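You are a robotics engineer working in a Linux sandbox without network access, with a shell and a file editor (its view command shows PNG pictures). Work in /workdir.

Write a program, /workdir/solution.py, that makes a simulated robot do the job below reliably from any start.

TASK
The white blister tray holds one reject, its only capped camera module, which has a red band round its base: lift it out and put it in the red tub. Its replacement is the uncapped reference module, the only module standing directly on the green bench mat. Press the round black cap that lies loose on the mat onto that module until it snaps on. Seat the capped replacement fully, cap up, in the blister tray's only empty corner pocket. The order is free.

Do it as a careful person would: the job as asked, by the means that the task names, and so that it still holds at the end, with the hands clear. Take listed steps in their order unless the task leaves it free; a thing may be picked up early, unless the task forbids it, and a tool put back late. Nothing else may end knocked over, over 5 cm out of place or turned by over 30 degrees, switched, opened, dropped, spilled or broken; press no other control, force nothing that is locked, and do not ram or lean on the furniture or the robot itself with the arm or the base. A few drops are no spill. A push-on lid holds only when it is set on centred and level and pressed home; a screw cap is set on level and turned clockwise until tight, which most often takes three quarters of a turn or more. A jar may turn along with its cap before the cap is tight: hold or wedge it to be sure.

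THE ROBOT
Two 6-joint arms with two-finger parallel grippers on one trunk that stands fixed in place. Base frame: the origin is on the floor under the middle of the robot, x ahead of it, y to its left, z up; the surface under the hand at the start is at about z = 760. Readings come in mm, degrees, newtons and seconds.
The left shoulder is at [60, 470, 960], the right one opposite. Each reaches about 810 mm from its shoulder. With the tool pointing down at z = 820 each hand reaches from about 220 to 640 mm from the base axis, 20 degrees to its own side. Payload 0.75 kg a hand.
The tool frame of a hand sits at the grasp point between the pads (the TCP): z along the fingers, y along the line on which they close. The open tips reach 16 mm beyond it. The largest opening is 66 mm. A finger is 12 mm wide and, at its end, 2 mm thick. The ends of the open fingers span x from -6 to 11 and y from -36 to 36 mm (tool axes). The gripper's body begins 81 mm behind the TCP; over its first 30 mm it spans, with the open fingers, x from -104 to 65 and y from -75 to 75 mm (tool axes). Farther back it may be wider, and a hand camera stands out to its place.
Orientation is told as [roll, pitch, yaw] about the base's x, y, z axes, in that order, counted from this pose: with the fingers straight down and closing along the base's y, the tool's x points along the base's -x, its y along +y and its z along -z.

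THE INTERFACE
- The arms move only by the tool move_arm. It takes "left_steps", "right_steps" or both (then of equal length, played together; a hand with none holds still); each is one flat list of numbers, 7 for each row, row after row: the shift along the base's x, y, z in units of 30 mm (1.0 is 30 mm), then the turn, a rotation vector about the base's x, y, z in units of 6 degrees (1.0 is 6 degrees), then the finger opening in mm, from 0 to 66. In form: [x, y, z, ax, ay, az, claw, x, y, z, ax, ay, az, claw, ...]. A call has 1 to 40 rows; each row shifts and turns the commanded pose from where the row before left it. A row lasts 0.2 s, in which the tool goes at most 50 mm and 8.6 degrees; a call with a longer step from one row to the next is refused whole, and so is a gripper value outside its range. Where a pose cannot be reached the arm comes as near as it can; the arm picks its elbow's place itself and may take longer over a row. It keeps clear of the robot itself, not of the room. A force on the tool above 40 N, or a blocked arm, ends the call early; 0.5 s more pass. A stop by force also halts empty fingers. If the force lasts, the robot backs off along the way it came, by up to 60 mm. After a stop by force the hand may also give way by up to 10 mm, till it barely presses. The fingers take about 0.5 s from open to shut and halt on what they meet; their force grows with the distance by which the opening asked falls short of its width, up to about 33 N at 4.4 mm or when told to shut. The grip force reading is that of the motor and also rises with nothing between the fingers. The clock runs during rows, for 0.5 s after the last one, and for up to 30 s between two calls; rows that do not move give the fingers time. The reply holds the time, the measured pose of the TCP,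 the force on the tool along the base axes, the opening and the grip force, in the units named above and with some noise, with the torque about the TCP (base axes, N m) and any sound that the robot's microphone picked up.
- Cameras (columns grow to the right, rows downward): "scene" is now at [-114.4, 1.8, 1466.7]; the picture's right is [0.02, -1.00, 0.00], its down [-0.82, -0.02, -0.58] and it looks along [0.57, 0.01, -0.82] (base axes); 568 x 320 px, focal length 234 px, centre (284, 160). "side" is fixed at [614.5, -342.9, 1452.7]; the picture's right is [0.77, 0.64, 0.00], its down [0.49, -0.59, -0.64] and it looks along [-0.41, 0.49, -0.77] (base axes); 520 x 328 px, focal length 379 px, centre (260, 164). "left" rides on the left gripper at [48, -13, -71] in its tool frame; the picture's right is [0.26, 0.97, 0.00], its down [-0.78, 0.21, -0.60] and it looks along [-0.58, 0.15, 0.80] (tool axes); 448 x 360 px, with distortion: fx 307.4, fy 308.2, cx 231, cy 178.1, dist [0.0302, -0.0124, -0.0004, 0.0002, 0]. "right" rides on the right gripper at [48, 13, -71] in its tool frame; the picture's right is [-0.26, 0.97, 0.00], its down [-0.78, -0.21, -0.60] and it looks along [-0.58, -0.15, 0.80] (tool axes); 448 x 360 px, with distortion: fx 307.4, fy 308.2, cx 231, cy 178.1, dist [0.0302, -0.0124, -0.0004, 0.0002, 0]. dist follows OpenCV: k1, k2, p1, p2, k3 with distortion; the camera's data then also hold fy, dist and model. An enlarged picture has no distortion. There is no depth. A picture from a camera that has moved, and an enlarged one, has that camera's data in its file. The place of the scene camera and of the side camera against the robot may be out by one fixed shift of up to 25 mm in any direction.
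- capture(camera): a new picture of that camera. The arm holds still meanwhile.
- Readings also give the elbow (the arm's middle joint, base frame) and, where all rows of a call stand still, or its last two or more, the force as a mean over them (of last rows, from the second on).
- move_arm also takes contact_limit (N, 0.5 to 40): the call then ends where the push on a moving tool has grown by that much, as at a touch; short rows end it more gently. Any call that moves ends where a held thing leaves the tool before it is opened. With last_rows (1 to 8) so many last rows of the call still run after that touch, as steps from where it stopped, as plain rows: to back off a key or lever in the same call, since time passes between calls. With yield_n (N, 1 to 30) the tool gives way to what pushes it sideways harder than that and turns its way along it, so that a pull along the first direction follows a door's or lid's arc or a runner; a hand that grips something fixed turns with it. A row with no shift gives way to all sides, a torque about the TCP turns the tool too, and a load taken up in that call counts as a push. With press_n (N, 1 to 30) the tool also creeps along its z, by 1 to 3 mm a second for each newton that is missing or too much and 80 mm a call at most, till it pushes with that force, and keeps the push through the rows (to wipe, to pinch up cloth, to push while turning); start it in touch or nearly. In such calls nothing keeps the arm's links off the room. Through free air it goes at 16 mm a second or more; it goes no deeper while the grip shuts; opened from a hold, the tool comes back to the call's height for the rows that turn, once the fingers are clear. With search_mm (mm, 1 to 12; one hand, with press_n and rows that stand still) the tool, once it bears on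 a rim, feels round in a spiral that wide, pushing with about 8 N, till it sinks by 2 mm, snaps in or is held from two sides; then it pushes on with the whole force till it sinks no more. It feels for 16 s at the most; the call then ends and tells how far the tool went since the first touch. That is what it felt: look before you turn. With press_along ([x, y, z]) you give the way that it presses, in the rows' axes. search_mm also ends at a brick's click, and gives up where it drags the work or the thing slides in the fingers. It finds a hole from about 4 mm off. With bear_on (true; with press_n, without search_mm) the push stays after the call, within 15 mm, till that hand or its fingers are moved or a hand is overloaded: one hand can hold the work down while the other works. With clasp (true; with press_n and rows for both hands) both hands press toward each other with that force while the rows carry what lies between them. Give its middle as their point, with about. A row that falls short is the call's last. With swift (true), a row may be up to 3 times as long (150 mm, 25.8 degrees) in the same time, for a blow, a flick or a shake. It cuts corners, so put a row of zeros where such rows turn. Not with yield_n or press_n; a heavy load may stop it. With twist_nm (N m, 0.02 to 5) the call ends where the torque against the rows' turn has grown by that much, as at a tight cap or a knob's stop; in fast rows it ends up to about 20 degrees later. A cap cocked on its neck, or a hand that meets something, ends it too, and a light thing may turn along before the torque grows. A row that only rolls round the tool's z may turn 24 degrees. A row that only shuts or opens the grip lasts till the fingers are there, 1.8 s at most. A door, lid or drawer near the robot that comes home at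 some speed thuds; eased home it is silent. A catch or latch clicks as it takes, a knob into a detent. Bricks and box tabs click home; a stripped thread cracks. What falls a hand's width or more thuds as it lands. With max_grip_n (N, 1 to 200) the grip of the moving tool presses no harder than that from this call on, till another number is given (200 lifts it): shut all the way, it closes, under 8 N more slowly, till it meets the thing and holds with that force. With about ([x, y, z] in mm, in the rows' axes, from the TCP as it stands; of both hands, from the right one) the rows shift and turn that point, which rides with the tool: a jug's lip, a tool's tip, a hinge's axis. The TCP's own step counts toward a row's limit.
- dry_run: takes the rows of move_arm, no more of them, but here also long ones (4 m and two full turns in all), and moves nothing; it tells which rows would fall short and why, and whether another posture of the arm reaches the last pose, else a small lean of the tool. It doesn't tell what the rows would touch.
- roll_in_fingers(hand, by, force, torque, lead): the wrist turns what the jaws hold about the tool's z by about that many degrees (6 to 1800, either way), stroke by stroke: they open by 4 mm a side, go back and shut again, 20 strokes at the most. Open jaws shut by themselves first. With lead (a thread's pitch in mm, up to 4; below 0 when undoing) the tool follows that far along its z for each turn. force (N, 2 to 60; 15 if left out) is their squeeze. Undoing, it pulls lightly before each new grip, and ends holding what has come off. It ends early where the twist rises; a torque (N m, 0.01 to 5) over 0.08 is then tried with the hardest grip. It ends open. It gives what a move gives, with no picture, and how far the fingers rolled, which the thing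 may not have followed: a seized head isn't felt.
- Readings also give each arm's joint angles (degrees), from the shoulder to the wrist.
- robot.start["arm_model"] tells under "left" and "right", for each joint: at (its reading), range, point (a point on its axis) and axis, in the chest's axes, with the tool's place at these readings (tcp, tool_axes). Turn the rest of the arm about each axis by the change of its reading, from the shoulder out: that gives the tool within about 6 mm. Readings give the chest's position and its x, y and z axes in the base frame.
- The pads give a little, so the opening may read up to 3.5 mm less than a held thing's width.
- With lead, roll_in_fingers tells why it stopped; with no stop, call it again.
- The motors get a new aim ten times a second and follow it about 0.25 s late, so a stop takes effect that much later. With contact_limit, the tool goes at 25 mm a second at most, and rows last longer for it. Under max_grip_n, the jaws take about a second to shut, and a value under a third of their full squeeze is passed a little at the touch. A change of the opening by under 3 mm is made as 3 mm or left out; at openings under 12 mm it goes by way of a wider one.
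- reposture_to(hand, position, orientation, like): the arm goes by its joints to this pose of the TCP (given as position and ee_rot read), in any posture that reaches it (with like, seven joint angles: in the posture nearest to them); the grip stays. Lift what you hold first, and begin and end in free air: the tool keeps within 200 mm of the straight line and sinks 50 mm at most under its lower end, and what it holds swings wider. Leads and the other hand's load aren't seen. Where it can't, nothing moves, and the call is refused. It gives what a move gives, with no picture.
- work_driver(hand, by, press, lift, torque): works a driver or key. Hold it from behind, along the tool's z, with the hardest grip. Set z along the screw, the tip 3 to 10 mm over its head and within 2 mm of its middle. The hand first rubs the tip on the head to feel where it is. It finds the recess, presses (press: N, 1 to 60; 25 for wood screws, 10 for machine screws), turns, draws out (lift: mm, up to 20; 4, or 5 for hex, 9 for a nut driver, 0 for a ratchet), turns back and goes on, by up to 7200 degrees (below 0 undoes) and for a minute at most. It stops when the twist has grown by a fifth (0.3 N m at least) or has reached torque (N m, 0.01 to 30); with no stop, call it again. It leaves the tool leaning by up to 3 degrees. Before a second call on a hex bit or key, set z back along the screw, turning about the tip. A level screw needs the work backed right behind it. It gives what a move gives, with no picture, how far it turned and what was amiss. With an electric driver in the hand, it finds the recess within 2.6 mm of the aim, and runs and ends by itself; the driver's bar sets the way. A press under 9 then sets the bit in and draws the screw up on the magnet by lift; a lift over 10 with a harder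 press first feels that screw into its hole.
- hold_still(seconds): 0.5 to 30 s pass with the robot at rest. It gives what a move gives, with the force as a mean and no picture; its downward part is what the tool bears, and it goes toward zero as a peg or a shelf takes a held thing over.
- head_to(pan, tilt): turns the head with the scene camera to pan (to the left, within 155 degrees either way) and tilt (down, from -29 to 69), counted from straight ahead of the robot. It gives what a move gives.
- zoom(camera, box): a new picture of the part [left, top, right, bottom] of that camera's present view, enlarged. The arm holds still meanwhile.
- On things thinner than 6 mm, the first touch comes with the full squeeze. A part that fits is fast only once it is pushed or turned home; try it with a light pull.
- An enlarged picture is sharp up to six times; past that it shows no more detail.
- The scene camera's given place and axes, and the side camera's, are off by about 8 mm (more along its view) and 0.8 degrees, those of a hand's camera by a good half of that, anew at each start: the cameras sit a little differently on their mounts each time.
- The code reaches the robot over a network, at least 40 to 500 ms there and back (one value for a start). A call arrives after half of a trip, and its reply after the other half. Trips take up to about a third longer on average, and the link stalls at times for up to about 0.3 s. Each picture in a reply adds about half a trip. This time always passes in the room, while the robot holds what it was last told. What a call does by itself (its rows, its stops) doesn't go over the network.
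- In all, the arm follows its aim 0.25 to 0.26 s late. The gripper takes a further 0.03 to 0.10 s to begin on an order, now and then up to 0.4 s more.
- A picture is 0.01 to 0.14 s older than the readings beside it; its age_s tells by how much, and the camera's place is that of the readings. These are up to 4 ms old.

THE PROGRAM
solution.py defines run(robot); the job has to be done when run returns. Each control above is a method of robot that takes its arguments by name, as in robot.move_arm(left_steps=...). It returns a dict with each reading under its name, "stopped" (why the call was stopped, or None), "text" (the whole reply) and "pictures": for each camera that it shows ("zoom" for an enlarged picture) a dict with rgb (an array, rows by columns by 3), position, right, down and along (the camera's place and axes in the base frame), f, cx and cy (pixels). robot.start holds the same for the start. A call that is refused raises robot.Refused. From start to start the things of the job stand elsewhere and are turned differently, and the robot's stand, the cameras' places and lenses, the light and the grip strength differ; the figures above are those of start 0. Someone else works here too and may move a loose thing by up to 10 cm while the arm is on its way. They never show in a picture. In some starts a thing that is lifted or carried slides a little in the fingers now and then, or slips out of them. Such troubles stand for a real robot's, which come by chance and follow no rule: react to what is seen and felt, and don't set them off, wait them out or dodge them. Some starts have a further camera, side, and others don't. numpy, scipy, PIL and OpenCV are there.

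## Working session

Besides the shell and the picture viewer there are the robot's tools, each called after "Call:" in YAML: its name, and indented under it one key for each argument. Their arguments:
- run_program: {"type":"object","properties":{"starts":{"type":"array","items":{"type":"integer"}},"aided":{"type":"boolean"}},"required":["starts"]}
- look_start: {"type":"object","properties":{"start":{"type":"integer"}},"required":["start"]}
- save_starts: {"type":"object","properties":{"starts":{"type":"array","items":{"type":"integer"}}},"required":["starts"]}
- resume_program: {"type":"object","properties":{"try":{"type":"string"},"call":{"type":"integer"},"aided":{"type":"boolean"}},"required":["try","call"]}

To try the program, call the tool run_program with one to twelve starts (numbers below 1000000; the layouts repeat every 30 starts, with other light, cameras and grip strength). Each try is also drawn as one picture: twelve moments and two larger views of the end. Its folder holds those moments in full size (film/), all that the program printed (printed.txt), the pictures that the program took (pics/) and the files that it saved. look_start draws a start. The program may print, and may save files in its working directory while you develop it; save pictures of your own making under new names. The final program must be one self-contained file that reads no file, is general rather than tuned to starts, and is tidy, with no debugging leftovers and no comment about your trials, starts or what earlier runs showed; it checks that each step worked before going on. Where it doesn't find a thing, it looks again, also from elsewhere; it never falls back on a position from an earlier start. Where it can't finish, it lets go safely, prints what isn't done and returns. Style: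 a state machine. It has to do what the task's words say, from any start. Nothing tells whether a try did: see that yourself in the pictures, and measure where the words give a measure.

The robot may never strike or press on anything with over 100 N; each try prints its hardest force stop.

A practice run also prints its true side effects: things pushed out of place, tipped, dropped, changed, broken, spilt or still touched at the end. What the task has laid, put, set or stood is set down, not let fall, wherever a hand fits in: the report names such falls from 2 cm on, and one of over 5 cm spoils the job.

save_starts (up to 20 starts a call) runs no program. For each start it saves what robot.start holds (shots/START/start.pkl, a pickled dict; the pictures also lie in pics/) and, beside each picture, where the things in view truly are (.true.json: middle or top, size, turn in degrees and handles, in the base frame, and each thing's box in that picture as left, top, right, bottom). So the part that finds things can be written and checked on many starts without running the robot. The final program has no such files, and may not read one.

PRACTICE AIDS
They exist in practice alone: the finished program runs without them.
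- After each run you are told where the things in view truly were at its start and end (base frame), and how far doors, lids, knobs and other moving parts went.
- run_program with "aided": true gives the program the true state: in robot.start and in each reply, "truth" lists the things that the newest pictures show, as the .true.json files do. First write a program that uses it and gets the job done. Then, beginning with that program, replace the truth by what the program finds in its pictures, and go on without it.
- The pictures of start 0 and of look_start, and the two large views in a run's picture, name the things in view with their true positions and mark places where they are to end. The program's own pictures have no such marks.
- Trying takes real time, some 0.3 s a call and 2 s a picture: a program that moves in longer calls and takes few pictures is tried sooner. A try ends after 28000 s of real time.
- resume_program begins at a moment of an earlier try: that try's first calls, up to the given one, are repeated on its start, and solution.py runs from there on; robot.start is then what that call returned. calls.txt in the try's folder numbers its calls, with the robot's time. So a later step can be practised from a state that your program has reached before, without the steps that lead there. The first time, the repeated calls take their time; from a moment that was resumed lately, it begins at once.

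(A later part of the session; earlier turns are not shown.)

```bash
cd /workdir && cat src/30_fit.py src/40_models.py
```

```text
# ---------------------------------------------------------------------------
# Fitting edge models to pictures
# ---------------------------------------------------------------------------

BRIGHTER, DARKER, GREENER, ANY = (1.0, 0.0), (-1.0, 0.0), (0.0, 1.0), (0.0, 0.0)


class Edges:
    """Edge points of a model, each with the change that the picture shows along `across`."""

    def __init__(self, points, along, across, change=ANY):
        self.points = np.asarray(points, float).reshape(-1, 3)
        self.along = np.broadcast_to(along, self.points.shape).astype(float)
        self.across = np.broadcast_to(across, self.points.shape).astype(float)
        self.change = np.broadcast_to(change, (len(self.points), 2)).astype(float)

    def __getitem__(self, keep):
        return Edges(self.points[keep], self.along[keep], self.across[keep], self.change[keep])

    @staticmethod
    def join(parts):
        return Edges(*(np.concatenate([getattr(p, k) for p in parts]) for k in ("points", "along", "across", "change")))

    @staticmethod
    def line(start, end, across, change, spacing):
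        start, end = np.array(start, float), np.array(end, float)
        count = max(2, int(np.linalg.norm(end - start) / spacing) + 1)
        return Edges(np.linspace(start, end, count), unit(end - start), across, change)

    @staticmethod
    def ring(radius, z, change, count=72):
        angles = (np.arange(count) + 0.5) * 2 * math.pi / count
        out = np.c_[np.cos(angles), np.sin(angles), np.zeros(count)]
        return Edges(out * radius + UP * z, np.cross(UP, out), out, change)

    def arc(self, eye, least=-1.0, most=1.0):
        """The points that face the eye by so much: 1 is right toward it, -1 right away."""
        facing = (unit((eye - self.points) * (1, 1, 0)) * self.across).sum(1)
        return self[(facing >= least) & (facing <= most)]

    def seen_from(self, eye, solids):
        """Drops the points that lie behind solids, given as upright cylinders (radius, low, high)."""
        seen = np.ones(len(self.points), bool)
        slope = (eye - self.points) / np.maximum(eye[2] - self.points[:, 2:], 1e-3)
        for radius, low, high in solids:
            rise = np.linspace(low, high, 12) - self.points[:, 2:]
            x, y = (self.points[:, k:k + 1] + slope[:, k:k + 1] * rise for k in (0, 1))
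            seen &= ~((rise > 0.2) & (np.hypot(x, y) < radius)).any(1)
        return self[seen]


def sample(image, pixels):
    flat = pixels.reshape(-1, 2).astype(np.float32)
    grid = np.pad(flat, ((0, -len(flat) % 1024), (0, 0))).reshape(-1, 1024, 2)
    values = cv2.remap(image, grid, None, cv2.INTER_LINEAR, borderMode=cv2.BORDER_REPLICATE)
    return values.reshape(-1, *image.shape[2:])[:len(flat)].reshape(*pixels.shape[:-1], *image.shape[2:])


def smooth(image, sigma):
    return cv2.GaussianBlur(image.astype(np.float32), (0, 0), sigma)


def shades(view, sigma=0.7):
    """Brightness and greenness of a picture."""
    rgb = view.rgb.astype(np.float32)
    return np.dstack([smooth(rgb.mean(2), sigma), smooth(2 * (rgb[..., 1] - rgb[..., 0]), max(sigma, 1.1))])


def trace(view, pose, edges):
    """The edge points within the picture, their pixels and the picture's directions across them."""
    points = pose.to_world(edges.points)
    pixels = view.project(points)
    along = unit(view.project(points + 0.05 * edges.along @ pose.axes.T) - pixels + 1e-12)
    normals = np.c_[along[:, 1], -along[:, 0]]
    across = view.project(points + 0.05 * edges.across @ pose.axes.T) - pixels
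    normals *= np.where((normals * across).sum(1) < 0, -1, 1)[:, None]
    keep = view.clear(pixels, 3) & (view.depth(points) > 20)
    return edges[keep], pixels[keep], normals[keep]


def response(slope, change):
    """How well slopes (points, places, shades) show the change expected at each point."""
    signed = (slope * change[:, None]).sum(-1)
    return np.where(change.any(1)[:, None], signed, 0.7 * np.linalg.norm(slope, axis=-1))


def search_edges(view, edges, pose, shifts, sigma, full):
    """Scores, from 0 to 1, for the pose moved by each of the shifts. An edge counts in full
    from the slope `full` on, in a picture blurred by sigma."""
    image = view.blurred_slopes(sigma)
    edges, _, normals = trace(view, pose, edges)
    if len(normals) < 12:
        return np.zeros(len(shifts))
    points, scores = pose.to_world(edges.points), []
    for part in np.array_split(shifts, len(shifts) * len(points) // 300000 + 1):
        pixels = view.project(points[:, None] + part[None])
        slopes = sample(image, pixels)
        across = slopes[..., :2] * normals[:, None, :1] + slopes[..., 2:] * normals[:, None, 1:]
        along = slopes[..., :2] * normals[:, None, 1:] - slopes[..., 2:] * normals[:, None, :1]
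        value = response(across, edges.change) - 0.5 * np.abs(response(along, edges.change))
        scores.append((value / (np.abs(value) + full) * view.inside(pixels)).mean(0))
    return np.concatenate(scores)


def shifts_in_view(view, point, across, along, step, depth_step):
    """A grid of shifts across and along the line of sight to a point."""
    sight = unit(point - view.position)
    first = unit(np.cross(sight, view.axes[1]))
    a, b = (np.arange(-int(r / s), int(r / s) + 1) * s for r, s in ((across, step), (along, depth_step)))
    return np.stack(np.meshgrid(a, a, b), -1).reshape(-1, 3) @ np.array([first, np.cross(sight, first), sight])


def fit_edges(view, model, pose, reaches, shift_sd, turn_sd, floor=2.5, prior=None):
    """Refines a pose so that model(pose), a set of Edges, lies on the picture's edges.

    Each pass searches `reach` mm to either side. The pose is held near the prior by the standard
    deviations in mm and, about its own axes, in degrees. Returns the pose and the share of edge
    points that found their edge."""
    image, prior, share = shades(view), prior or pose, 0.0
    stiffness = 1 / np.r_[np.broadcast_to(shift_sd, 3), np.radians(np.broadcast_to(turn_sd, 3))]
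    for reach in reaches:
        edges, pixels, normals = trace(view, pose, model(pose))
        if len(pixels) < 12:
            return pose, 0.0
        scale = view.f / view.depth(pose.to_world(edges.points))
        span = np.clip(reach * scale, 1.5, 40)
        offsets = np.arange(-int(2 * span.max()) - 1, int(2 * span.max()) + 2) / 2
        spots = pixels[:, None] + normals[:, None] * offsets[None, :, None]
        aside, ahead = np.c_[-normals[:, 1], normals[:, 0]][:, None], 0.75 * normals[:, None]
        slope = response(sum(sample(image, spots + k * aside + ahead) - sample(image, spots + k * aside - ahead)
                             for k in (-1.2, 0, 1.2)) / 4.5, edges.change)
        peak = np.zeros_like(slope, bool)
        peak[:, 1:-1] = (slope[:, 1:-1] >= slope[:, :-2]) & (slope[:, 1:-1] > slope[:, 2:]) & (slope[:, 1:-1] > floor)
        near = np.abs(offsets) / span[:, None]
        merit = np.where(peak & (near <= 1), np.sqrt(np.maximum(slope, 0)) * np.exp(-near ** 2), 0)
        best, found = np.clip(merit.argmax(1), 1, len(offsets) - 2), merit.max(1) > 0
        low, mid, high = (slope[np.arange(len(best)), best + k] for k in (-1, 0, 1))
        bend = np.minimum(low - 2 * mid + high, -1e-6)
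        targets = pixels + normals * (offsets[best] + np.clip(0.25 * (low - high) / bend, -0.25, 0.25))[:, None]
        trust = found * np.clip(mid / (3 * floor), 0, 1)
        for _ in range(4):
            points = pose.to_world(edges.points)
            now = view.project(points)
            miss = ((targets - now) * normals).sum(1)
            outward = (normals * (now - (view.cx, view.cy))).sum(1)[:, None]
            pull = (normals @ view.axes[:2] * view.f - outward * view.axes[2]) / view.depth(points)[:, None]
            frame = np.kron(np.eye(2), pose.axes)
            jacobian = np.c_[pull, np.cross(points - pose.origin, pull)] @ frame
            weight = trust / (1 + (miss / np.maximum(0.4 * span, 0.6)) ** 2) ** 2
            drift = np.r_[prior.origin - pose.origin, turn_between(pose.axes, prior.axes)] @ frame
            step = np.linalg.solve(jacobian.T @ (jacobian * weight[:, None]) + np.diag(stiffness ** 2),
                                   jacobian.T @ (weight * miss) + stiffness ** 2 * drift)
            pose = Pose(pose.origin + pose.axes @ step[:3], pose.axes @ turn(step[3:]))
        share = float(np.mean(found & (np.abs(miss) < np.maximum(1.0, 0.15 * scale))))
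    return pose, share


# ---------------------------------------------------------------------------
# Shapes of the fingers, the cap, the module and the tray
# ---------------------------------------------------------------------------

TIP = np.array([2.85, 0.0, 16.0])     # the middle between the fingertips, in tool axes
CAP_RADIUS, CAP_HEIGHT = 11.875, 11.25
MODULE_RADIUS, MODULE_HEIGHT = 12.6, 20.0
CAP_SEAT = 12.0               # height of a seated cap's lower rim above the module's foot
PITCH, ROWS, COLUMNS, TRAY_BORDER, POCKET_RIM = 33.75, 8, 6, 21.9, 14.83
TRAY_SIZE = np.array([ROWS - 1, COLUMNS - 1]) * PITCH + 2 * TRAY_BORDER
TRAY_HEIGHT, POCKET_DEPTH = 11.0, 10.0
TUB_SIZE, TUB_HEIGHT = np.array([90.0, 110.0]), 35.0

MODULE_SOLIDS = [(11.6, 8.8, 11.5), (10.0, 11.5, 20.8)]


def finger_edges(opening):
    """Outline of both fingertips, in tool axes, as the hand's camera sees it."""
    parts = []
    for side in (-1, 1):
        near, far = (TIP + (x, side * opening / 2, 0) for x in (5.08, -5.08))
        outer = near + (0, side * 1.37, 0)
        out_way, in_way = np.array([0.189, side * 0.443, -1]), np.array([-0.351, side * 0.096, -1])
        parts += [Edges.line(near - (0.8, 0, 0), far + (0.8, 0, 0), UP, ANY, 0.4),
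                  Edges.line(outer + out_way, outer + 24 * out_way, (0, side, 0), ANY, 0.8),
                  Edges.line(far + in_way, far + 28 * in_way, (-1, 0, 0), ANY, 1.0)]
    return Edges.join(parts)


def finger_solids(opening):
    """Corners of the space that each finger takes up, in tool axes."""
    return [np.array([TIP + (x * (6.5 + spread * rise), side * (opening / 2 + y + flare * rise), 1.5 - rise)
                      for rise in (0, 62) for x, spread in ((1, 0.19), (-1, 0.36))
                      for y, flare in ((-1.5, 0.09), (3, 0.45))]) for side in (-1, 1)]


def cylinder(radius, low, high):
    return np.concatenate([Edges.ring(radius, z, ANY, 16).points for z in (low, high)])


def cap_edges(eye):
    """The rings on a cap's top, from the middle of its lower rim."""
    ring = Edges.ring
    return Edges.join([
        ring(7.16, CAP_HEIGHT, BRIGHTER).arc(eye, most=0), ring(6.14, 11.15, DARKER).arc(eye, 0.3),
        ring(9.84, 11.05, DARKER).arc(eye, 0.3), ring(9.84, 11.05, ANY).arc(eye, most=0.3),
        ring(10.67, 7.93, BRIGHTER).arc(eye, 0.1),
        ring(CAP_RADIUS, 7.43, DARKER).arc(eye, 0.3), ring(CAP_RADIUS, 7.43, ANY).arc(eye, -0.2, 0.3)])


def module_edges(eye):
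    """The light band round the reference module's base, with its bright upper rim."""
    ring = Edges.ring
    return Edges.join([ring(12.6, 1.54, DARKER).arc(eye, 0.2), ring(12.33, 8.84, BRIGHTER, 96),
                       ring(12.65, 8.84, DARKER, 96).arc(eye, most=0.25)]).seen_from(eye, MODULE_SOLIDS)


def capped_edges(eye):
    """A cap with the reference module's band under it, from the middle of the cap's lower rim."""
    band = module_edges(eye + UP * CAP_SEAT).arc(eye, 0.3)
    band.points -= UP * CAP_SEAT
    return Edges.join([cap_edges(eye), band])


def seen_by(view, shape):
    """The model that fit_edges takes, for a shape whose edges depend on the eye's place."""
    return lambda pose: shape(pose.to_local(view.position))


def pocket_centre(row, column):
    return np.array([(row - (ROWS - 1) / 2) * PITCH, (column - (COLUMNS - 1) / 2) * PITCH, 0.0])


def tray_edges():
    """The tray's outline and the rims of its pockets, from the middle of its top."""
    x, y, _ = pocket_centre(ROWS - 1, COLUMNS - 1) + TRAY_BORDER
    outline, rims = [], []
    for side in (-1, 1):
        outline += [Edges.line((side * x, 5 - y, 0), (side * x, y - 5, 0), (side, 0, 0), DARKER, 2),
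                    Edges.line((5 - x, side * y, 0), (x - 5, side * y, 0), (0, side, 0), DARKER, 2)]
        for row, column in np.ndindex(ROWS, COLUMNS):
            for out, along in np.eye(3)[[[0, 1], [1, 0]]]:
                middle = pocket_centre(row, column) + side * POCKET_RIM * out
                rims.append(Edges.line(middle - 6 * along, middle + 6 * along, side * out, BRIGHTER, 2.9))
    return Edges.join(outline), Edges.join(outline + rims)


TRAY_OUTLINE, TRAY_EDGES = tray_edges()


def fit_round_thing(view, shape, guess, across, along, tilt_sd=1.2, tilts=(0,)):
    """Pose and share of found edges of a cap or module within `across` and `along` mm of a guess.
    The search starts from each pair of the tilts, in degrees."""
    model, scale = seen_by(view, shape), view.f / view.depth(guess.origin)
    shifts = shifts_in_view(view, guess.origin, across, along, 0.45, 2.5)
    middle, starts = UP * 9, []
    for tilt in itertools.product(tilts, tilts, [0]):
        axes = guess.axes @ turn(np.radians(tilt))
        pose = Pose(guess.to_world(middle) - axes @ middle, axes)
        scores = search_edges(view, model(pose)[::2], pose, shifts, max(0.8, round(0.2 * scale, 1)), 4.0)
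        starts.append((scores.max(), pose.moved(shifts[scores.argmax()])))
    start = max(starts, key=lambda found: found[0])[1]
    return fit_edges(view, model, start, (0.6, 0.6, 0.5, 0.4, 0.3, 0.3), 10.0, tilt_sd)


def track(view, shape, guess, tilt_sd, tilts=(0,), least=0.5):
    """Pose of a cap or module that is expected at the guess, or None. It searches ever more widely."""
    best = guess, 0.0
    for across in (3, 8, 16):
        fit = fit_round_thing(view, shape, guess, across, min(1.3 * across, 11), tilt_sd, tilts if across < 10 else (0,))
        best = max(best, fit, key=lambda fit: fit[1])
        if best[1] > least + 0.15:
            break
    track.share = (across, round(best[1], 2))  #dbg
    return best[0] if best[1] > least else None


def fit_fingers(view, tool, opening):
    """Where the fingers truly are as the camera sees them, and the share of their outline found."""
    edges = finger_edges(opening)
    shifts = shifts_in_view(view, tool.to_world(TIP), 14, 22, 0.8, 2.0)
    scores = search_edges(view, edges[::2], tool, shifts, 1.2, 3.0)
    fits = [fit_edges(view, lambda pose: edges, tool.moved(shifts[k]), (1.2, 0.8, 0.5, 0.5), 10.0, 0.15)
            for k in np.argsort(-scores)[:3]]
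    return max(fits, key=lambda fit: fit[1])
```

```bash
cd /workdir && cat src/50_find.py src/80_plan.py tmp/spy.py tools/brief.py tools/pics.py tools/build.py
```

```text
# ---------------------------------------------------------------------------
# Finding things
# ---------------------------------------------------------------------------

def colours(view):
    """How green against red, and how yellow against blue, each pixel is."""
    rgb = smooth(view.rgb, 1.0)
    return [(rgb[..., 1] - rgb[..., k]) / (rgb.sum(2) + 20) for k in (0, 2)]


class Ground:
    """A picture laid flat on a level plane and sorted into mat, red and grey."""

    def __init__(self, view, middle, reach, step=1.5):
        green, yellow = colours(view)
        level = np.median(green[green > 0.04]) if (green > 0.04).mean() > 0.02 else 0.1
        ticks = np.arange(-reach, reach + step, step)
        self.step = step
        self.points = np.stack(np.meshgrid(middle[0] + ticks, middle[1] + ticks, middle[2:], indexing="ij"), -1)[:, :, 0]
        pixels = view.project(self.points)
        self.seen = view.clear(pixels) & (view.depth(self.points) > 20)
        self.green, yellow = sample(green, pixels), sample(yellow, pixels)
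        self.bright = sample(smooth(view.rgb.mean(2), 0.7), pixels)
        self.mat = self.seen & (self.green > 0.55 * level) & (yellow > -0.1)
        self.red = self.seen & (self.green < -0.07)
        self.grey = self.seen & ~self.mat & ~self.red & (np.abs(yellow) < 0.1)

    def share(self, mask, outer, inner=0.0):
        """The share of a ring round each point that the mask covers."""
        size = int(outer / self.step)
        radii = np.hypot(*np.mgrid[-size:size + 1, -size:size + 1]) * self.step
        ring = ((radii >= inner) & (radii <= outer)).astype(np.float32)
        return cv2.filter2D(mask.astype(np.float32), -1, ring / ring.sum(), borderType=cv2.BORDER_CONSTANT)

    def small_things(self):
        """Middles of grey things of a cap's size that have mat round them, the clearest first."""
        mat, red, seen = (self.share(mask, 29, 23) for mask in (self.mat, self.red, self.seen))
        clear = (mat + 0.8 * red) / np.maximum(seen, 0.5)
        filled = self.share(self.grey, 9)
        score = smooth(filled * clear, 3 / self.step)
        peaks = (score == ndimage.maximum_filter(score, int(20 / self.step))) & (score > 0.5) & (mat > 0.25)
        peaks &= self.share(self.grey, 29, 23) < 0.3
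        return [spot for spot in self.points[peaks][np.argsort(-score[peaks])] if self.contrast(spot) > 0.9]

    def contrast(self, spot):
        """The span of brightness at a spot, against the brightness round it. Shadows have little."""
        distance = np.linalg.norm(self.points - spot, axis=-1)
        dark, light = np.percentile(self.bright[distance < 14], (8, 95))
        return (light - dark) / max(np.median(self.bright[self.seen & (distance > 23) & (distance < 29)]), 1.0)

    def best_box(self, votes, size, yaws, within):
        """The rectangle whose outline best parts the votes for it from those against. Also gives
        its score, up to 1, and the share of its outline that has votes."""
        count = int((np.linalg.norm(size) / 2 + 25) / self.step)
        grid = np.stack(np.mgrid[-count:count + 1, -count:count + 1], -1) * self.step
        near = np.linalg.norm(self.points - self.points.mean((0, 1)), axis=-1) <= within
        best = (None, -1.0, 0.0)
        for yaw in yaws:
            axes = yawed(yaw)
            beyond = (np.abs(grid @ axes[:2, :2]) - size / 2).max(-1)
            inner, outer = (beyond < 0) & (beyond > -25), (beyond > 0) & (beyond < 14)
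            kernel = (inner / inner.sum() - outer / outer.sum()) / 2
            score = near * cv2.filter2D(votes, -1, kernel.astype(np.float32), borderType=cv2.BORDER_CONSTANT)
            if score.max() > best[1]:
                x, y = np.unravel_index(score.argmax(), score.shape)
                voted = np.pad(np.abs(votes), count)[x:x + 2 * count + 1, y:y + 2 * count + 1]
                best = (Pose(self.points[x, y], axes), float(score.max()), float((voted * np.abs(kernel)).sum()))
        return best

    def votes(self, mask):
        """1 where the mask holds, -1 where it is seen not to, and 0 where nothing is seen."""
        return (self.seen * (2.0 * mask - 1)).astype(np.float32)


def find_tub(view, middle, reach):
    """The tub's foot, as the place that is red both at the height of its rim and on the mat."""
    foot, rim = (Ground(view, middle + UP * z, reach + 90, 2.5) for z in (0, TUB_HEIGHT))
    votes = np.minimum(foot.votes(foot.red), rim.votes(rim.red))
    tub, score, voted = foot.best_box(votes, TUB_SIZE, range(0, 180, 6), reach)
    print("  tub", tub.origin, round(score, 2), round(voted, 2))  #dbg
    return tub if score > max(0.4, 0.75 * voted) else None


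def rough_tray(view, middle, reach, yaws):
    ground = Ground(view, middle, reach + 200, 3.0)
    return ground.best_box(ground.votes(ground.grey), TRAY_SIZE, yaws, reach)[:2]


def find_tray(view, guess, reach, tilt_sd):
    """The tray's top near a guess, and the share of its edges that were found."""
    yaws = guess.yaw + np.arange(-9, 10, 3)
    starts = sorted((rough_tray(view, guess.origin + UP * z, reach, yaws) for z in range(-30, 31, 10)),
                    key=lambda found: -found[1])
    best = guess, 0.0
    for tray, _ in starts:
        tray, _ = fit_edges(view, lambda pose: TRAY_OUTLINE, tray, (12, 12, 8, 4), 30, (tilt_sd, tilt_sd, 5), 8)
        best = max(best, fit_tray(view, tray, (5, 4, 3, 2, 1.5, 1), tilt_sd), key=lambda fit: fit[1])
        if best[1] > 0.8:
            break
    return best


def fit_tray(view, guess, reaches, turn_sd):
    return fit_edges(view, lambda pose: TRAY_EDGES, guess, reaches, 10, turn_sd, 2)


def track_tray(view, guess):
    """Pose of the tray that is expected at the guess, or None."""
    tray, share = fit_tray(view, guess, (6, 4, 3, 2, 1.5, 1), 0.5)
    if share < 0.7:
        shifts = shifts_in_view(view, view.on_plane((view.cx, 90), guess.origin[2]), 13, 8, 1.3, 4)
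        scores = search_edges(view, TRAY_EDGES[::3], guess, shifts, 2.0, 4.0)
        second = fit_tray(view, guess.moved(shifts[scores.argmax()]), (4, 3, 2, 1.5, 1), 0.5)
        tray, share = max((tray, share), second, key=lambda fit: fit[1])
    track.share = round(share, 2)  #dbg
    return tray if share > 0.55 else None


def read_pockets(view, tray):
    """Which pockets are empty and which show a cap: black modules darken a pocket, and a cap's top is grey."""
    bright = smooth(view.rgb.mean(2), 0.7)
    disc = np.array([[x, y, 0] for x in range(-6, 7, 2) for y in range(-6, 7, 2) if math.hypot(x, y) <= 6])
    centres = np.array([pocket_centre(*index) for index in np.ndindex(ROWS, COLUMNS)]).reshape(ROWS, COLUMNS, 1, 3)

    def shade(points, percentile):
        return np.percentile(sample(bright, view.project(tray.to_world(points))), percentile, axis=-1)

    white = shade(TRAY_OUTLINE.points - 3 * TRAY_OUTLINE.across, 50)
    empty = shade(centres + disc * 1.5, 25) > 0.31 * white
    return empty, ~empty & (shade(centres + disc + UP * (CAP_SEAT + CAP_HEIGHT - POCKET_DEPTH), 30) > 0.3 * white)


def mat_below(view, cap):
    """The share of mat where a module under this cap would show its side."""
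    side = Edges.join([Edges.ring(MODULE_RADIUS, z - CAP_SEAT, ANY) for z in (2, 4, 6)])
    pixels = view.project(cap.to_world(side.arc(cap.to_local(view.position), 0.6).points))
    return float(np.mean(sample(colours(view)[0], pixels) > 0.045))


# ---------------------------------------------------------------------------
# Choosing the hand and its stance
# ---------------------------------------------------------------------------

TILTS = range(12, 41, 4)
YAW_OFFSETS = (0, -15, 15, -30, 30, -45, 45)
EASY_COST = 4.0


def hand_points():
    """Points of the fingers, the gripper's underside and the camera's lines of sight, in tool axes."""
    parts = [np.linspace(corners[k], corners[k + 4], 7) for corners in finger_solids(APPROACH_OPENING) for k in range(4)]
    parts += [np.linspace((65, -60, -81), (65, 60, -81), 5), np.linspace((62, -30, -58), (62, 30, -58), 3)]
    parts += [np.linspace(TIP + (18, 0, 6), (48, 0, -71), 9)]
    return np.concatenate(parts)


HAND_POINTS = hand_points()


def strain(hand, stance):
    """How awkward a stance is for the arm: near full stretch, or with the wrist nearly straight."""
    seed = np.array([0.0, 35, 100, 0, 30, 0])
    seed[0] = hand.kin.home[0] + hand.kin.axes[0, 2] * (hand.bearing(stance.place) - hand.bearing(hand.kin.tcp))
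    cost = 0.0
    for height in (20, 90):
        q = hand.kin.inverse(Pose(stance.place + UP * height - stance.axes @ TIP, stance.axes), seed)
        if q is None:
            return np.inf
        cost += (max(0.0, 62 - q[2]) / 12) ** 2 + (max(0.0, 18 - q[4]) / 8) ** 2
    return cost


def crowding(stance, obstacles):
    """How near the hand comes to boxes, given as (foot pose, size, height)."""
    points = (HAND_POINTS - TIP) @ stance.axes.T + stance.place + UP * 4
    cost = 0.0
    for box, size, height in obstacles:
        local = box.to_local(points)
        gap = np.c_[np.abs(local[:, :2]) - size / 2, local[:, 2] - height].max(1).min()
        cost += (max(0.0, 12 - gap) / 8) ** 2
    return cost


def best_stance(hand, place, tilt, survey):
    obstacles = [(Pose(thing.foot), np.full(2, 24.0), 23.0) for thing in survey.things
                 if flat_distance(thing.foot, place) > 20]
    if survey.tub and not within(survey.tub, TUB_SIZE, place):
        obstacles.append((survey.tub, TUB_SIZE, TUB_HEIGHT))
    best = (np.inf, None)
    for offset in YAW_OFFSETS:
        stance = Stance(place, hand.bearing(place) + offset, tilt)
        cost = (offset / 30) ** 2 + crowding(stance, obstacles)
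        if cost < best[0]:
            best = min(best, (cost + strain(hand, stance), stance), key=lambda choice: choice[0])
    return best


@dataclass
class Route:
    cost: float
    hand: Hand
    start: Stance
    end: Stance


def best_route(hands, start, end, survey):
    """The easiest way for one hand to carry a thing upright from one place to another."""
    best = Route(np.inf, None, None, None)
    for hand, tilt in itertools.product(hands, TILTS):
        if max(hand.reach(start), hand.reach(end)) < 740:
            (first_cost, first), (last_cost, last) = (best_stance(hand, place, tilt, survey) for place in (start, end))
            cost = first_cost + last_cost + ((tilt - 20) / 12) ** 2
            if cost < best.cost:
                best = Route(cost, hand, first, last)
    return best


def plan_route(hands, start, end, survey):
    """The route to the end, or to a free spot from where the other hand gets there more easily.
    Tells which of the two it is."""
    direct = best_route(hands, start, end, survey)
    if direct.cost < EASY_COST:
        return direct, True
    giver, taker = (min(hands, key=lambda hand: hand.reach(place)) for place in (start, end))
    spots = sorted(survey.free_spots(), key=lambda spot: max(hand.reach(spot) for hand in hands))
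    best, total = direct, direct.cost
    if giver is not taker:
        for spot in spots[:12:3]:
            first, second = best_route([giver], start, spot, survey), best_route([taker], spot, end, survey)
            if first.cost + second.cost + 2 < total:
                best, total = first, first.cost + second.cost + 2
    if best.hand is None:
        raise Setback(f"no hand reaches from {np.round(start)} to {np.round(end)}")
    return best, best is direct
import pickle,traceback,time
np.set_printoptions(precision=2,suppress=True,linewidth=200,sign=' ',floatmode='fixed')
_out=open('log.txt','w')
def print(*a,**k):
    _out.write(' '.join(str(x) for x in a)+'\n');_out.flush()
class Spy:
    def __init__(s,robot): s.r=robot;s.start=robot.start;s.T={};s.log=[];s.tag='';s.n=0;s.note(robot.start);s.Refused=robot.Refused
    def note(s,rep):
        tr=rep.get('truth') or []
        if isinstance(tr,dict): tr=tr['things']
        s.truth=tr
        for t in tr:
            n=t['name'];c=t.get('centre',t.get('top'))
            if n=='round cap' and (c[0]>590 or any(u['name'].startswith('red-') and np.linalg.norm(np.subtract(u['centre'],c))<9 for u in tr)): continue
            if n!='camera module': s.T[n]=np.array(c);s.T[n+' tilt']=t.get('tilt')
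    def rel(s,a='reference module',b='round cap'):
        if a in s.T and b in s.T: return f"T{(s.T[b]-s.T[a]).astype(int)} {s.T[a+' tilt']} {s.T[b+' tilt']}"
        return ''
    def __getattr__(s,name):
        def f(**k):
            s.n+=1
            rep=getattr(s.r,name)(**k);s.note(rep)
            for c,p in rep.get('pictures',{}).items(): s.log.append(dict(tag=f"{s.tag} {k.get('camera')}",pic=p,truth=s.truth,n=s.n))
            for l in rep['text'].split('\n'):
                if l.startswith('heard'): print('   !!',s.n,l)
            if rep.get('stopped'): print('   !! stopped',s.n,rep['stopped'])
            return rep
        return f
    def save(s): pickle.dump((None,s.T,s.log),open('data.pkl','wb'))
def run(robot):
    robot=Spy(robot)
    try: Job(robot).run()
    except Exception: print(traceback.format_exc())
    finally: print('calls',robot.n,'pics',len(robot.log),'cpu',round(time.process_time()));robot.save()
import sys,re,glob
# brief.py runprefix [regex]
rx=sys.argv[2] if len(sys.argv)>2 else r'^[A-Z_]+:|!!|^route|^calls|Error|File'
for d in sorted(glob.glob('/workdir/runs/'+sys.argv[1]+'*'),key=lambda d:int(d.split('start')[-1])):
    print('--',d.split('/')[-1])
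    for l in open(d+'/log.txt'):
        if re.search(rx,l): print(re.sub(r'\[ +','[',re.sub(r'  +',' ',l.rstrip()))[:150])
import sys,pickle,re;sys.path.insert(0,'/workdir/tools')
from sheet import *
# usage: pics.py out ncols run:regex[:slice] ...
ims=[]
for spec in sys.argv[3:]:
    run,rx,*sl=spec.split('@')
    m,T,data=pickle.load(open('runs/'+run+'/data.pkl','rb'))
    sel=[(i,d) for i,d in enumerate(data) if re.search(rx,d['tag']+(' wide' if d['pic'].get('dist') is not None else ' zoom'))]
    if sl: sel=eval('sel['+sl[0]+']')
    for i,d in sel:
        im=d['pic']['rgb'].copy();cv2.putText(im,f"{run[4:]} {i} n{d.get('n')} {d['tag']}",(3,12),0,.42,(255,255,0),1);ims.append(im)
sheet(ims,int(sys.argv[2]),sys.argv[1]);print(len(ims))
import sys,glob,re
final=sys.argv[1:]==['final']
parts=sorted(glob.glob('/workdir/src/*.py'))+([] if final else sys.argv[1:])
s=''.join(open(f).read() if i==0 else '\n\n'+open(f).read().lstrip('\n') for i,f in enumerate(parts))
if final: s=''.join(l for l in s.splitlines(True) if not l.rstrip().endswith('#dbg'))
open('/workdir/solution.py','w').write(s)
compile(s,'solution.py','exec')
```

Call:
run_program:
  starts: [5,6,14,2,4,7]
  aided: true

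```text
start 5: the program ran to its end; ended at 184 s after 138 calls; force stops 0; side effects: none; picture: runs/018_start5/film.png
truly, at the start (base frame, mm): red-banded reject module middle [432.0, -153.0, 771.0], turned -90.0 degrees; reject tub middle [335.0, 30.0, 777.0], turned -59.0 degrees; reference module middle [463.0, -7.0, 770.0], turned -32.0 degrees; fourth end pocket top [432.0, -86.0, 761.0], turned 90.0 degrees; round cap middle [432.0, -153.0, 778.0], turned -90.0 degrees; camera module middle [432.0, -220.0, 771.0], turned 90.0 degrees; camera module middle [431.0, -255.0, 771.0], turned 89.0 degrees; camera module middle [466.0, -221.0, 771.0], turned 88.0 degrees; camera module middle [466.0, -254.0, 771.0], turned 85.0 degrees; camera module middle [499.0, -187.0, 771.0], turned 98.0 degrees; camera module middle [500.0, -154.0, 771.0], turned 88.0 degrees; round cap middle [470.0, 130.0, 766.0], turned -90.0 degrees; camera module middle [500.0, -221.0, 771.0], turned 93.0 degrees; camera module middle [500.0, -120.0, 771.0], turned 90.0 degrees; camera module middle [500.0, -255.0, 771.0], turned 97.0 degrees; camera module middle [499.0, -86.0, 771.0], turned 91.0 degrees
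truly, at the end (base frame, mm): red-banded reject module middle [341.0, 26.0, 774.0], turned -71.0 degrees; reject tub middle [335.0, 30.0, 777.0], turned -59.0 degrees; reference module middle [437.0, -81.0, 771.0], turned -29.0 degrees; fourth end pocket top [436.0, -82.0, 761.0], turned 89.0 degrees; camera module middle [432.0, -251.0, 771.0], turned 88.0 degrees; camera module middle [433.0, -216.0, 771.0], turned 89.0 degrees; camera module middle [467.0, -251.0, 771.0], turned 85.0 degrees; camera module middle [467.0, -217.0, 771.0], turned 87.0 degrees; camera module middle [501.0, -252.0, 771.0], turned 96.0 degrees; camera module middle [501.0, -218.0, 771.0], turned 92.0 degrees; camera module middle [534.0, -252.0, 771.0], turned 85.0 degrees; camera module middle [501.0, -184.0, 771.0], turned 97.0 degrees; camera module middle [535.0, -218.0, 771.0], turned 89.0 degrees; camera module middle [502.0, -151.0, 771.0], turned 87.0 degrees; camera module middle [568.0, -253.0, 771.0], turned 90.0 degrees; camera module middle [535.0, -185.0, 771.0], turned 97.0 degrees

start 6: the program ran to its end; ended at 320 s after 204 calls; force stops 0; side effects: none; picture: runs/018_start6/film.png
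truly, at the start (base frame, mm): red-banded reject module middle [432.0, -153.0, 771.0], turned -90.0 degrees; reject tub middle [362.0, 100.0, 777.0], turned -96.0 degrees; reference module middle [481.0, 178.0, 770.0], turned 30.0 degrees; fourth end pocket top [432.0, -86.0, 761.0], turned 90.0 degrees; round cap middle [470.0, 130.0, 766.0], turned -90.0 degrees; round cap middle [432.0, -153.0, 778.0], turned -90.0 degrees; camera module middle [432.0, -220.0, 771.0], turned 90.0 degrees; camera module middle [431.0, -254.0, 771.0], turned 89.0 degrees; camera module middle [466.0, -221.0, 771.0], turned 88.0 degrees; camera module middle [500.0, -120.0, 771.0], turned 90.0 degrees; camera module middle [500.0, -154.0, 771.0], turned 88.0 degrees; camera module middle [499.0, -86.0, 771.0], turned 91.0 degrees; camera module middle [499.0, -187.0, 771.0], turned 98.0 degrees; camera module middle [466.0, -254.0, 771.0], turned 85.0 degrees; camera module middle [500.0, -221.0, 771.0], turned 93.0 degrees; camera module middle [534.0, -119.0, 771.0], turned 90.0 degrees
truly, at the end (base frame, mm): red-banded reject module middle [431.0, -153.0, 776.0], turned -85.0 degrees; reject tub middle [368.0, 167.0, 777.0], turned -96.0 degrees; reference module middle [430.0, -85.0, 771.0], turned 10.0 degrees; fourth end pocket top [432.0, -86.0, 761.0], turned 90.0 degrees; camera module middle [431.0, -254.0, 771.0], turned 89.0 degrees; camera module middle [432.0, -220.0, 771.0], turned 90.0 degrees; camera module middle [466.0, -254.0, 771.0], turned 85.0 degrees; camera module middle [466.0, -220.0, 771.0], turned 88.0 degrees; camera module middle [500.0, -255.0, 771.0], turned 97.0 degrees; round cap middle [434.0, -153.0, 782.0], turned -85.0 degrees; camera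 module middle [500.0, -221.0, 771.0], turned 93.0 degrees; camera module middle [533.0, -254.0, 771.0], turned 86.0 degrees; camera module middle [499.0, -187.0, 771.0], turned 98.0 degrees; camera module middle [534.0, -221.0, 771.0], turned 90.0 degrees; camera module middle [500.0, -153.0, 771.0], turned 88.0 degrees; round cap middle [430.0, -85.0, 778.0], turned -102.0 degrees

start 14: the program ran to its end; ended at 189 s after 164 calls; force stops 0; side effects: none; picture: runs/018_start14/film.png
truly, at the start (base frame, mm): red-banded reject module middle [432.0, -203.0, 771.0], turned -90.0 degrees; reject tub middle [340.0, 25.0, 777.0], turned 97.0 degrees; reference module middle [399.0, 130.0, 770.0], turned 165.0 degrees; fourth end pocket top [432.0, -136.0, 761.0], turned 90.0 degrees; round cap middle [470.0, 80.0, 766.0], turned -90.0 degrees; round cap middle [432.0, -203.0, 778.0], turned -90.0 degrees; camera module middle [499.0, -136.0, 771.0], turned 91.0 degrees; camera module middle [500.0, -170.0, 771.0], turned 90.0 degrees; camera module middle [432.0, -270.0, 771.0], turned 90.0 degrees; camera module middle [500.0, -204.0, 771.0], turned 88.0 degrees; camera module middle [466.0, -271.0, 771.0], turned 88.0 degrees; camera module middle [499.0, -237.0, 771.0], turned 98.0 degrees; camera module middle [533.0, -136.0, 771.0], turned 89.0 degrees; camera module middle [431.0, -304.0, 771.0], turned 89.0 degrees; camera module middle [534.0, -169.0, 771.0], turned 90.0 degrees; camera module middle [533.0, -204.0, 771.0], turned 95.0 degrees
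truly, at the end (base frame, mm): red-banded reject module middle [340.0, 30.0, 774.0], turned -78.0 degrees; reject tub middle [340.0, 25.0, 777.0], turned 96.0 degrees; reference module middle [434.0, -132.0, 771.0], turned 134.0 degrees; fourth end pocket top [433.0, -133.0, 761.0], turned 90.0 degrees; camera module middle [431.0, -302.0, 771.0], turned 88.0 degrees; camera module middle [432.0, -268.0, 771.0], turned 89.0 degrees; camera module middle [466.0, -302.0, 771.0], turned 85.0 degrees; camera module middle [466.0, -268.0, 771.0], turned 87.0 degrees; camera module middle [500.0, -303.0, 771.0], turned 96.0 degrees; camera module middle [500.0, -269.0, 771.0], turned 93.0 degrees; camera module middle [500.0, -235.0, 771.0], turned 98.0 degrees; camera module middle [533.0, -302.0, 771.0], turned 85.0 degrees; round cap middle [434.0, -132.0, 778.0], turned -119.0 degrees; camera module middle [534.0, -269.0, 771.0], turned 89.0 degrees; camera module middle [500.0, -202.0, 771.0], turned 88.0 degrees; camera module middle [533.0, -235.0, 771.0], turned 97.0 degrees

start 2: the program ran to its end; ended at 163 s after 147 calls; force stops 0; side effects: none; picture: runs/018_start2/film.png
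truly, at the start (base frame, mm): red-banded reject module middle [482.0, -203.0, 771.0], turned -90.0 degrees; reject tub middle [369.0, -6.0, 777.0], turned 95.0 degrees; reference module middle [496.0, 7.0, 770.0], turned 145.0 degrees; fourth end pocket top [482.0, -136.0, 761.0], turned 90.0 degrees; round cap middle [482.0, -203.0, 778.0], turned -90.0 degrees; camera module middle [482.0, -270.0, 771.0], turned 90.0 degrees; camera module middle [481.0, -305.0, 771.0], turned 89.0 degrees; camera module middle [516.0, -271.0, 771.0], turned 88.0 degrees; camera module middle [516.0, -304.0, 771.0], turned 85.0 degrees; camera module middle [549.0, -237.0, 771.0], turned 98.0 degrees; camera module middle [550.0, -271.0, 771.0], turned 93.0 degrees; camera module middle [550.0, -305.0, 771.0], turned 97.0 degrees; camera module middle [550.0, -204.0, 771.0], turned 88.0 degrees; camera module middle [550.0, -170.0, 771.0], turned 90.0 degrees; camera module middle [583.0, -237.0, 771.0], turned 98.0 degrees; camera module middle [584.0, -271.0, 771.0], turned 90.0 degrees
truly, at the end (base frame, mm): red-banded reject module middle [367.0, -14.0, 774.0], turned -76.0 degrees; reject tub middle [369.0, -7.0, 777.0], turned 94.0 degrees; reference module middle [485.0, -133.0, 771.0], turned 149.0 degrees; fourth end pocket top [484.0, -135.0, 761.0], turned 90.0 degrees; camera module middle [483.0, -303.0, 771.0], turned 88.0 degrees; camera module middle [483.0, -269.0, 771.0], turned 90.0 degrees; camera module middle [517.0, -303.0, 771.0], turned 85.0 degrees; camera module middle [517.0, -270.0, 771.0], turned 87.0 degrees; camera module middle [551.0, -304.0, 771.0], turned 96.0 degrees; camera module middle [551.0, -270.0, 771.0], turned 93.0 degrees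; camera module middle [551.0, -236.0, 771.0], turned 98.0 degrees; round cap middle [485.0, -133.0, 778.0], turned -88.0 degrees; camera module middle [585.0, -304.0, 771.0], turned 85.0 degrees; camera module middle [551.0, -203.0, 771.0], turned 88.0 degrees; camera module middle [585.0, -270.0, 771.0], turned 89.0 degrees; camera module middle [584.0, -236.0, 771.0], turned 97.0 degrees

start 4: the program ran to its end; ended at 145 s after 140 calls; force stops 0; side effects: none; picture: runs/018_start4/film.png
truly, at the start (base frame, mm): red-banded reject module middle [382.0, -103.0, 771.0], turned -90.0 degrees; reject tub middle [354.0, 84.0, 777.0], turned 145.0 degrees; reference module middle [488.0, 40.0, 770.0], turned -142.0 degrees; fourth end pocket top [382.0, -36.0, 761.0], turned 90.0 degrees; round cap middle [382.0, -103.0, 778.0], turned -90.0 degrees; camera module middle [382.0, -170.0, 771.0], turned 90.0 degrees; camera module middle [416.0, -171.0, 771.0], turned 88.0 degrees; camera module middle [381.0, -205.0, 771.0], turned 89.0 degrees; camera module middle [450.0, -104.0, 771.0], turned 88.0 degrees; camera module middle [449.0, -137.0, 771.0], turned 98.0 degrees; camera module middle [416.0, -204.0, 771.0], turned 85.0 degrees; camera module middle [450.0, -70.0, 771.0], turned 90.0 degrees; camera module middle [450.0, -171.0, 771.0], turned 93.0 degrees; camera module middle [449.0, -36.0, 771.0], turned 91.0 degrees; camera module middle [450.0, -205.0, 771.0], turned 97.0 degrees; camera module middle [483.0, -104.0, 771.0], turned 95.0 degrees
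truly, at the end (base frame, mm): reject tub middle [354.0, 84.0, 777.0], turned 145.0 degrees; reference module middle [384.0, -38.0, 771.0], turned -157.0 degrees; fourth end pocket top [383.0, -37.0, 761.0], turned 90.0 degrees; camera module middle [383.0, -206.0, 771.0], turned 89.0 degrees; camera module middle [417.0, -206.0, 771.0], turned 86.0 degrees; camera module middle [383.0, -172.0, 771.0], turned 90.0 degrees; camera module middle [451.0, -206.0, 771.0], turned 97.0 degrees; camera module middle [417.0, -172.0, 771.0], turned 88.0 degrees; camera module middle [451.0, -172.0, 771.0], turned 93.0 degrees; camera module middle [485.0, -205.0, 771.0], turned 86.0 degrees; camera module middle [485.0, -172.0, 771.0], turned 90.0 degrees; camera module middle [450.0, -138.0, 771.0], turned 98.0 degrees; round cap middle [352.0, 77.0, 781.0], turned -76.0 degrees; camera module middle [518.0, -206.0, 771.0], turned 91.0 degrees; camera module middle [484.0, -138.0, 771.0], turned 98.0 degrees; camera module middle [518.0, -172.0, 771.0], turned 95.0 degrees

start 7: the program ran to its end; ended at 175 s after 172 calls; force stops 0; side effects: none; picture: runs/018_start7/film.png
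truly, at the start (base frame, mm): red-banded reject module middle [432.0, -153.0, 771.0], turned -90.0 degrees; reject tub middle [345.0, 36.0, 777.0], turned 151.0 degrees; reference module middle [463.0, -21.0, 770.0], turned -51.0 degrees; fourth end pocket top [432.0, -86.0, 761.0], turned 90.0 degrees; round cap middle [470.0, 130.0, 766.0], turned -90.0 degrees; round cap middle [432.0, -153.0, 778.0], turned -90.0 degrees; camera module middle [432.0, -220.0, 771.0], turned 90.0 degrees; camera module middle [431.0, -255.0, 771.0], turned 89.0 degrees; camera module middle [466.0, -221.0, 771.0], turned 88.0 degrees; camera module middle [466.0, -254.0, 771.0], turned 85.0 degrees; camera module middle [500.0, -221.0, 771.0], turned 93.0 degrees; camera module middle [499.0, -187.0, 771.0], turned 98.0 degrees; camera module middle [500.0, -255.0, 771.0], turned 97.0 degrees; camera module middle [500.0, -154.0, 771.0], turned 88.0 degrees; camera module middle [500.0, -120.0, 771.0], turned 90.0 degrees; camera module middle [533.0, -187.0, 771.0], turned 98.0 degrees
truly, at the end (base frame, mm): red-banded reject module middle [346.0, 30.0, 774.0], turned -72.0 degrees; reject tub middle [345.0, 36.0, 777.0], turned 151.0 degrees; reference module middle [434.0, -83.0, 771.0], turned -52.0 degrees; fourth end pocket top [434.0, -84.0, 761.0], turned 90.0 degrees; camera module middle [432.0, -252.0, 771.0], turned 88.0 degrees; camera module middle [432.0, -218.0, 771.0], turned 89.0 degrees; camera module middle [466.0, -252.0, 771.0], turned 85.0 degrees; camera module middle [467.0, -219.0, 771.0], turned 87.0 degrees; camera module middle [500.0, -253.0, 771.0], turned 96.0 degrees; camera module middle [500.0, -219.0, 771.0], turned 93.0 degrees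; camera module middle [534.0, -253.0, 771.0], turned 85.0 degrees; camera module middle [500.0, -185.0, 771.0], turned 98.0 degrees; camera module middle [534.0, -219.0, 771.0], turned 89.0 degrees; camera module middle [501.0, -152.0, 771.0], turned 88.0 degrees; camera module middle [567.0, -253.0, 771.0], turned 90.0 degrees; round cap middle [434.0, -83.0, 778.0], turned -97.0 degrees
```

```bash
cd /workdir && python3 tools/brief.py 018
```

```text
-- 018_start2
route left 0.3 PRESS_CAP 24 [(604, 0), (636, 0)]
 !! 58 heard: snap
route right 1.2 SEAT 28 [(653, 0), (546, 0)]
route right 0.0 DISCARD 20 [(509, 0), (568, 0)]
calls 147 pics 68 cpu 15
-- 018_start4
route left 0.0 PRESS_CAP 20 [(454, 0), (599, 0)]
 !! 44 heard: snap
route left 0.1 SEAT 20 [(600, 0), (595, 0)]
route right 0.1 DISCARD 20 [(475, 0), (618, 0)]
calls 140 pics 69 cpu 15
-- 018_start5
route left 0.1 PRESS_CAP 20 [(526, 0), (618, 0)]
 !! 45 heard: snap
route right 0.0 SEAT 20 [(611, 0), (534, 0)]
route right 0.0 DISCARD 20 [(492, 0), (574, 0)]
calls 138 pics 64 cpu 13
-- 018_start6
route left 2.8 PRESS_CAP 12 [(531, -15), (510, -15)]
PRESS_CAP: the replacement is no longer where it was
route left 4.0 PASS_ON 12 [(511, 0), (538, 0)]
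route left 0.1 PRESS_CAP 20 [(533, 0), (509, 0)]
 !! 125 heard: snap
route left 3.5 SEAT 32 [(509, -15), (672, 0)]
route right 4.0 DISCARD 40 [(479, -15), (695, 0)]
 !! stopped 197 stopped in row 6 (right hand): the held thing left the tool; the commanded pose is now the measured one
PICK_UP: the right arm was stopped: stopped in row 6 (right hand): the held thing left the tool; the commanded pose is now the measured one
SURVEY: the reject and the tub are not both in sight
calls 204 pics 93 cpu 21
-- 018_start7
route left 0.1 PRESS_CAP 24 [(523, 0), (626, 0)]
 !! 72 heard: snap
route right 0.0 SEAT 20 [(606, 0), (538, 0)]
route right 0.0 DISCARD 20 [(494, 0), (587, 0)]
calls 172 pics 87 cpu 19
-- 018_start14
route left 0.0 PRESS_CAP 20 [(569, 0), (485, 0)]
 !! 45 heard: snap
route left 0.1 PASS_ON 24 [(482, 0), (624, 0)]
route right 0.0 SEAT 20 [(482, 0), (506, 0)]
route right 0.0 DISCARD 20 [(466, 0), (571, 0)]
calls 164 pics 73 cpu 17
```

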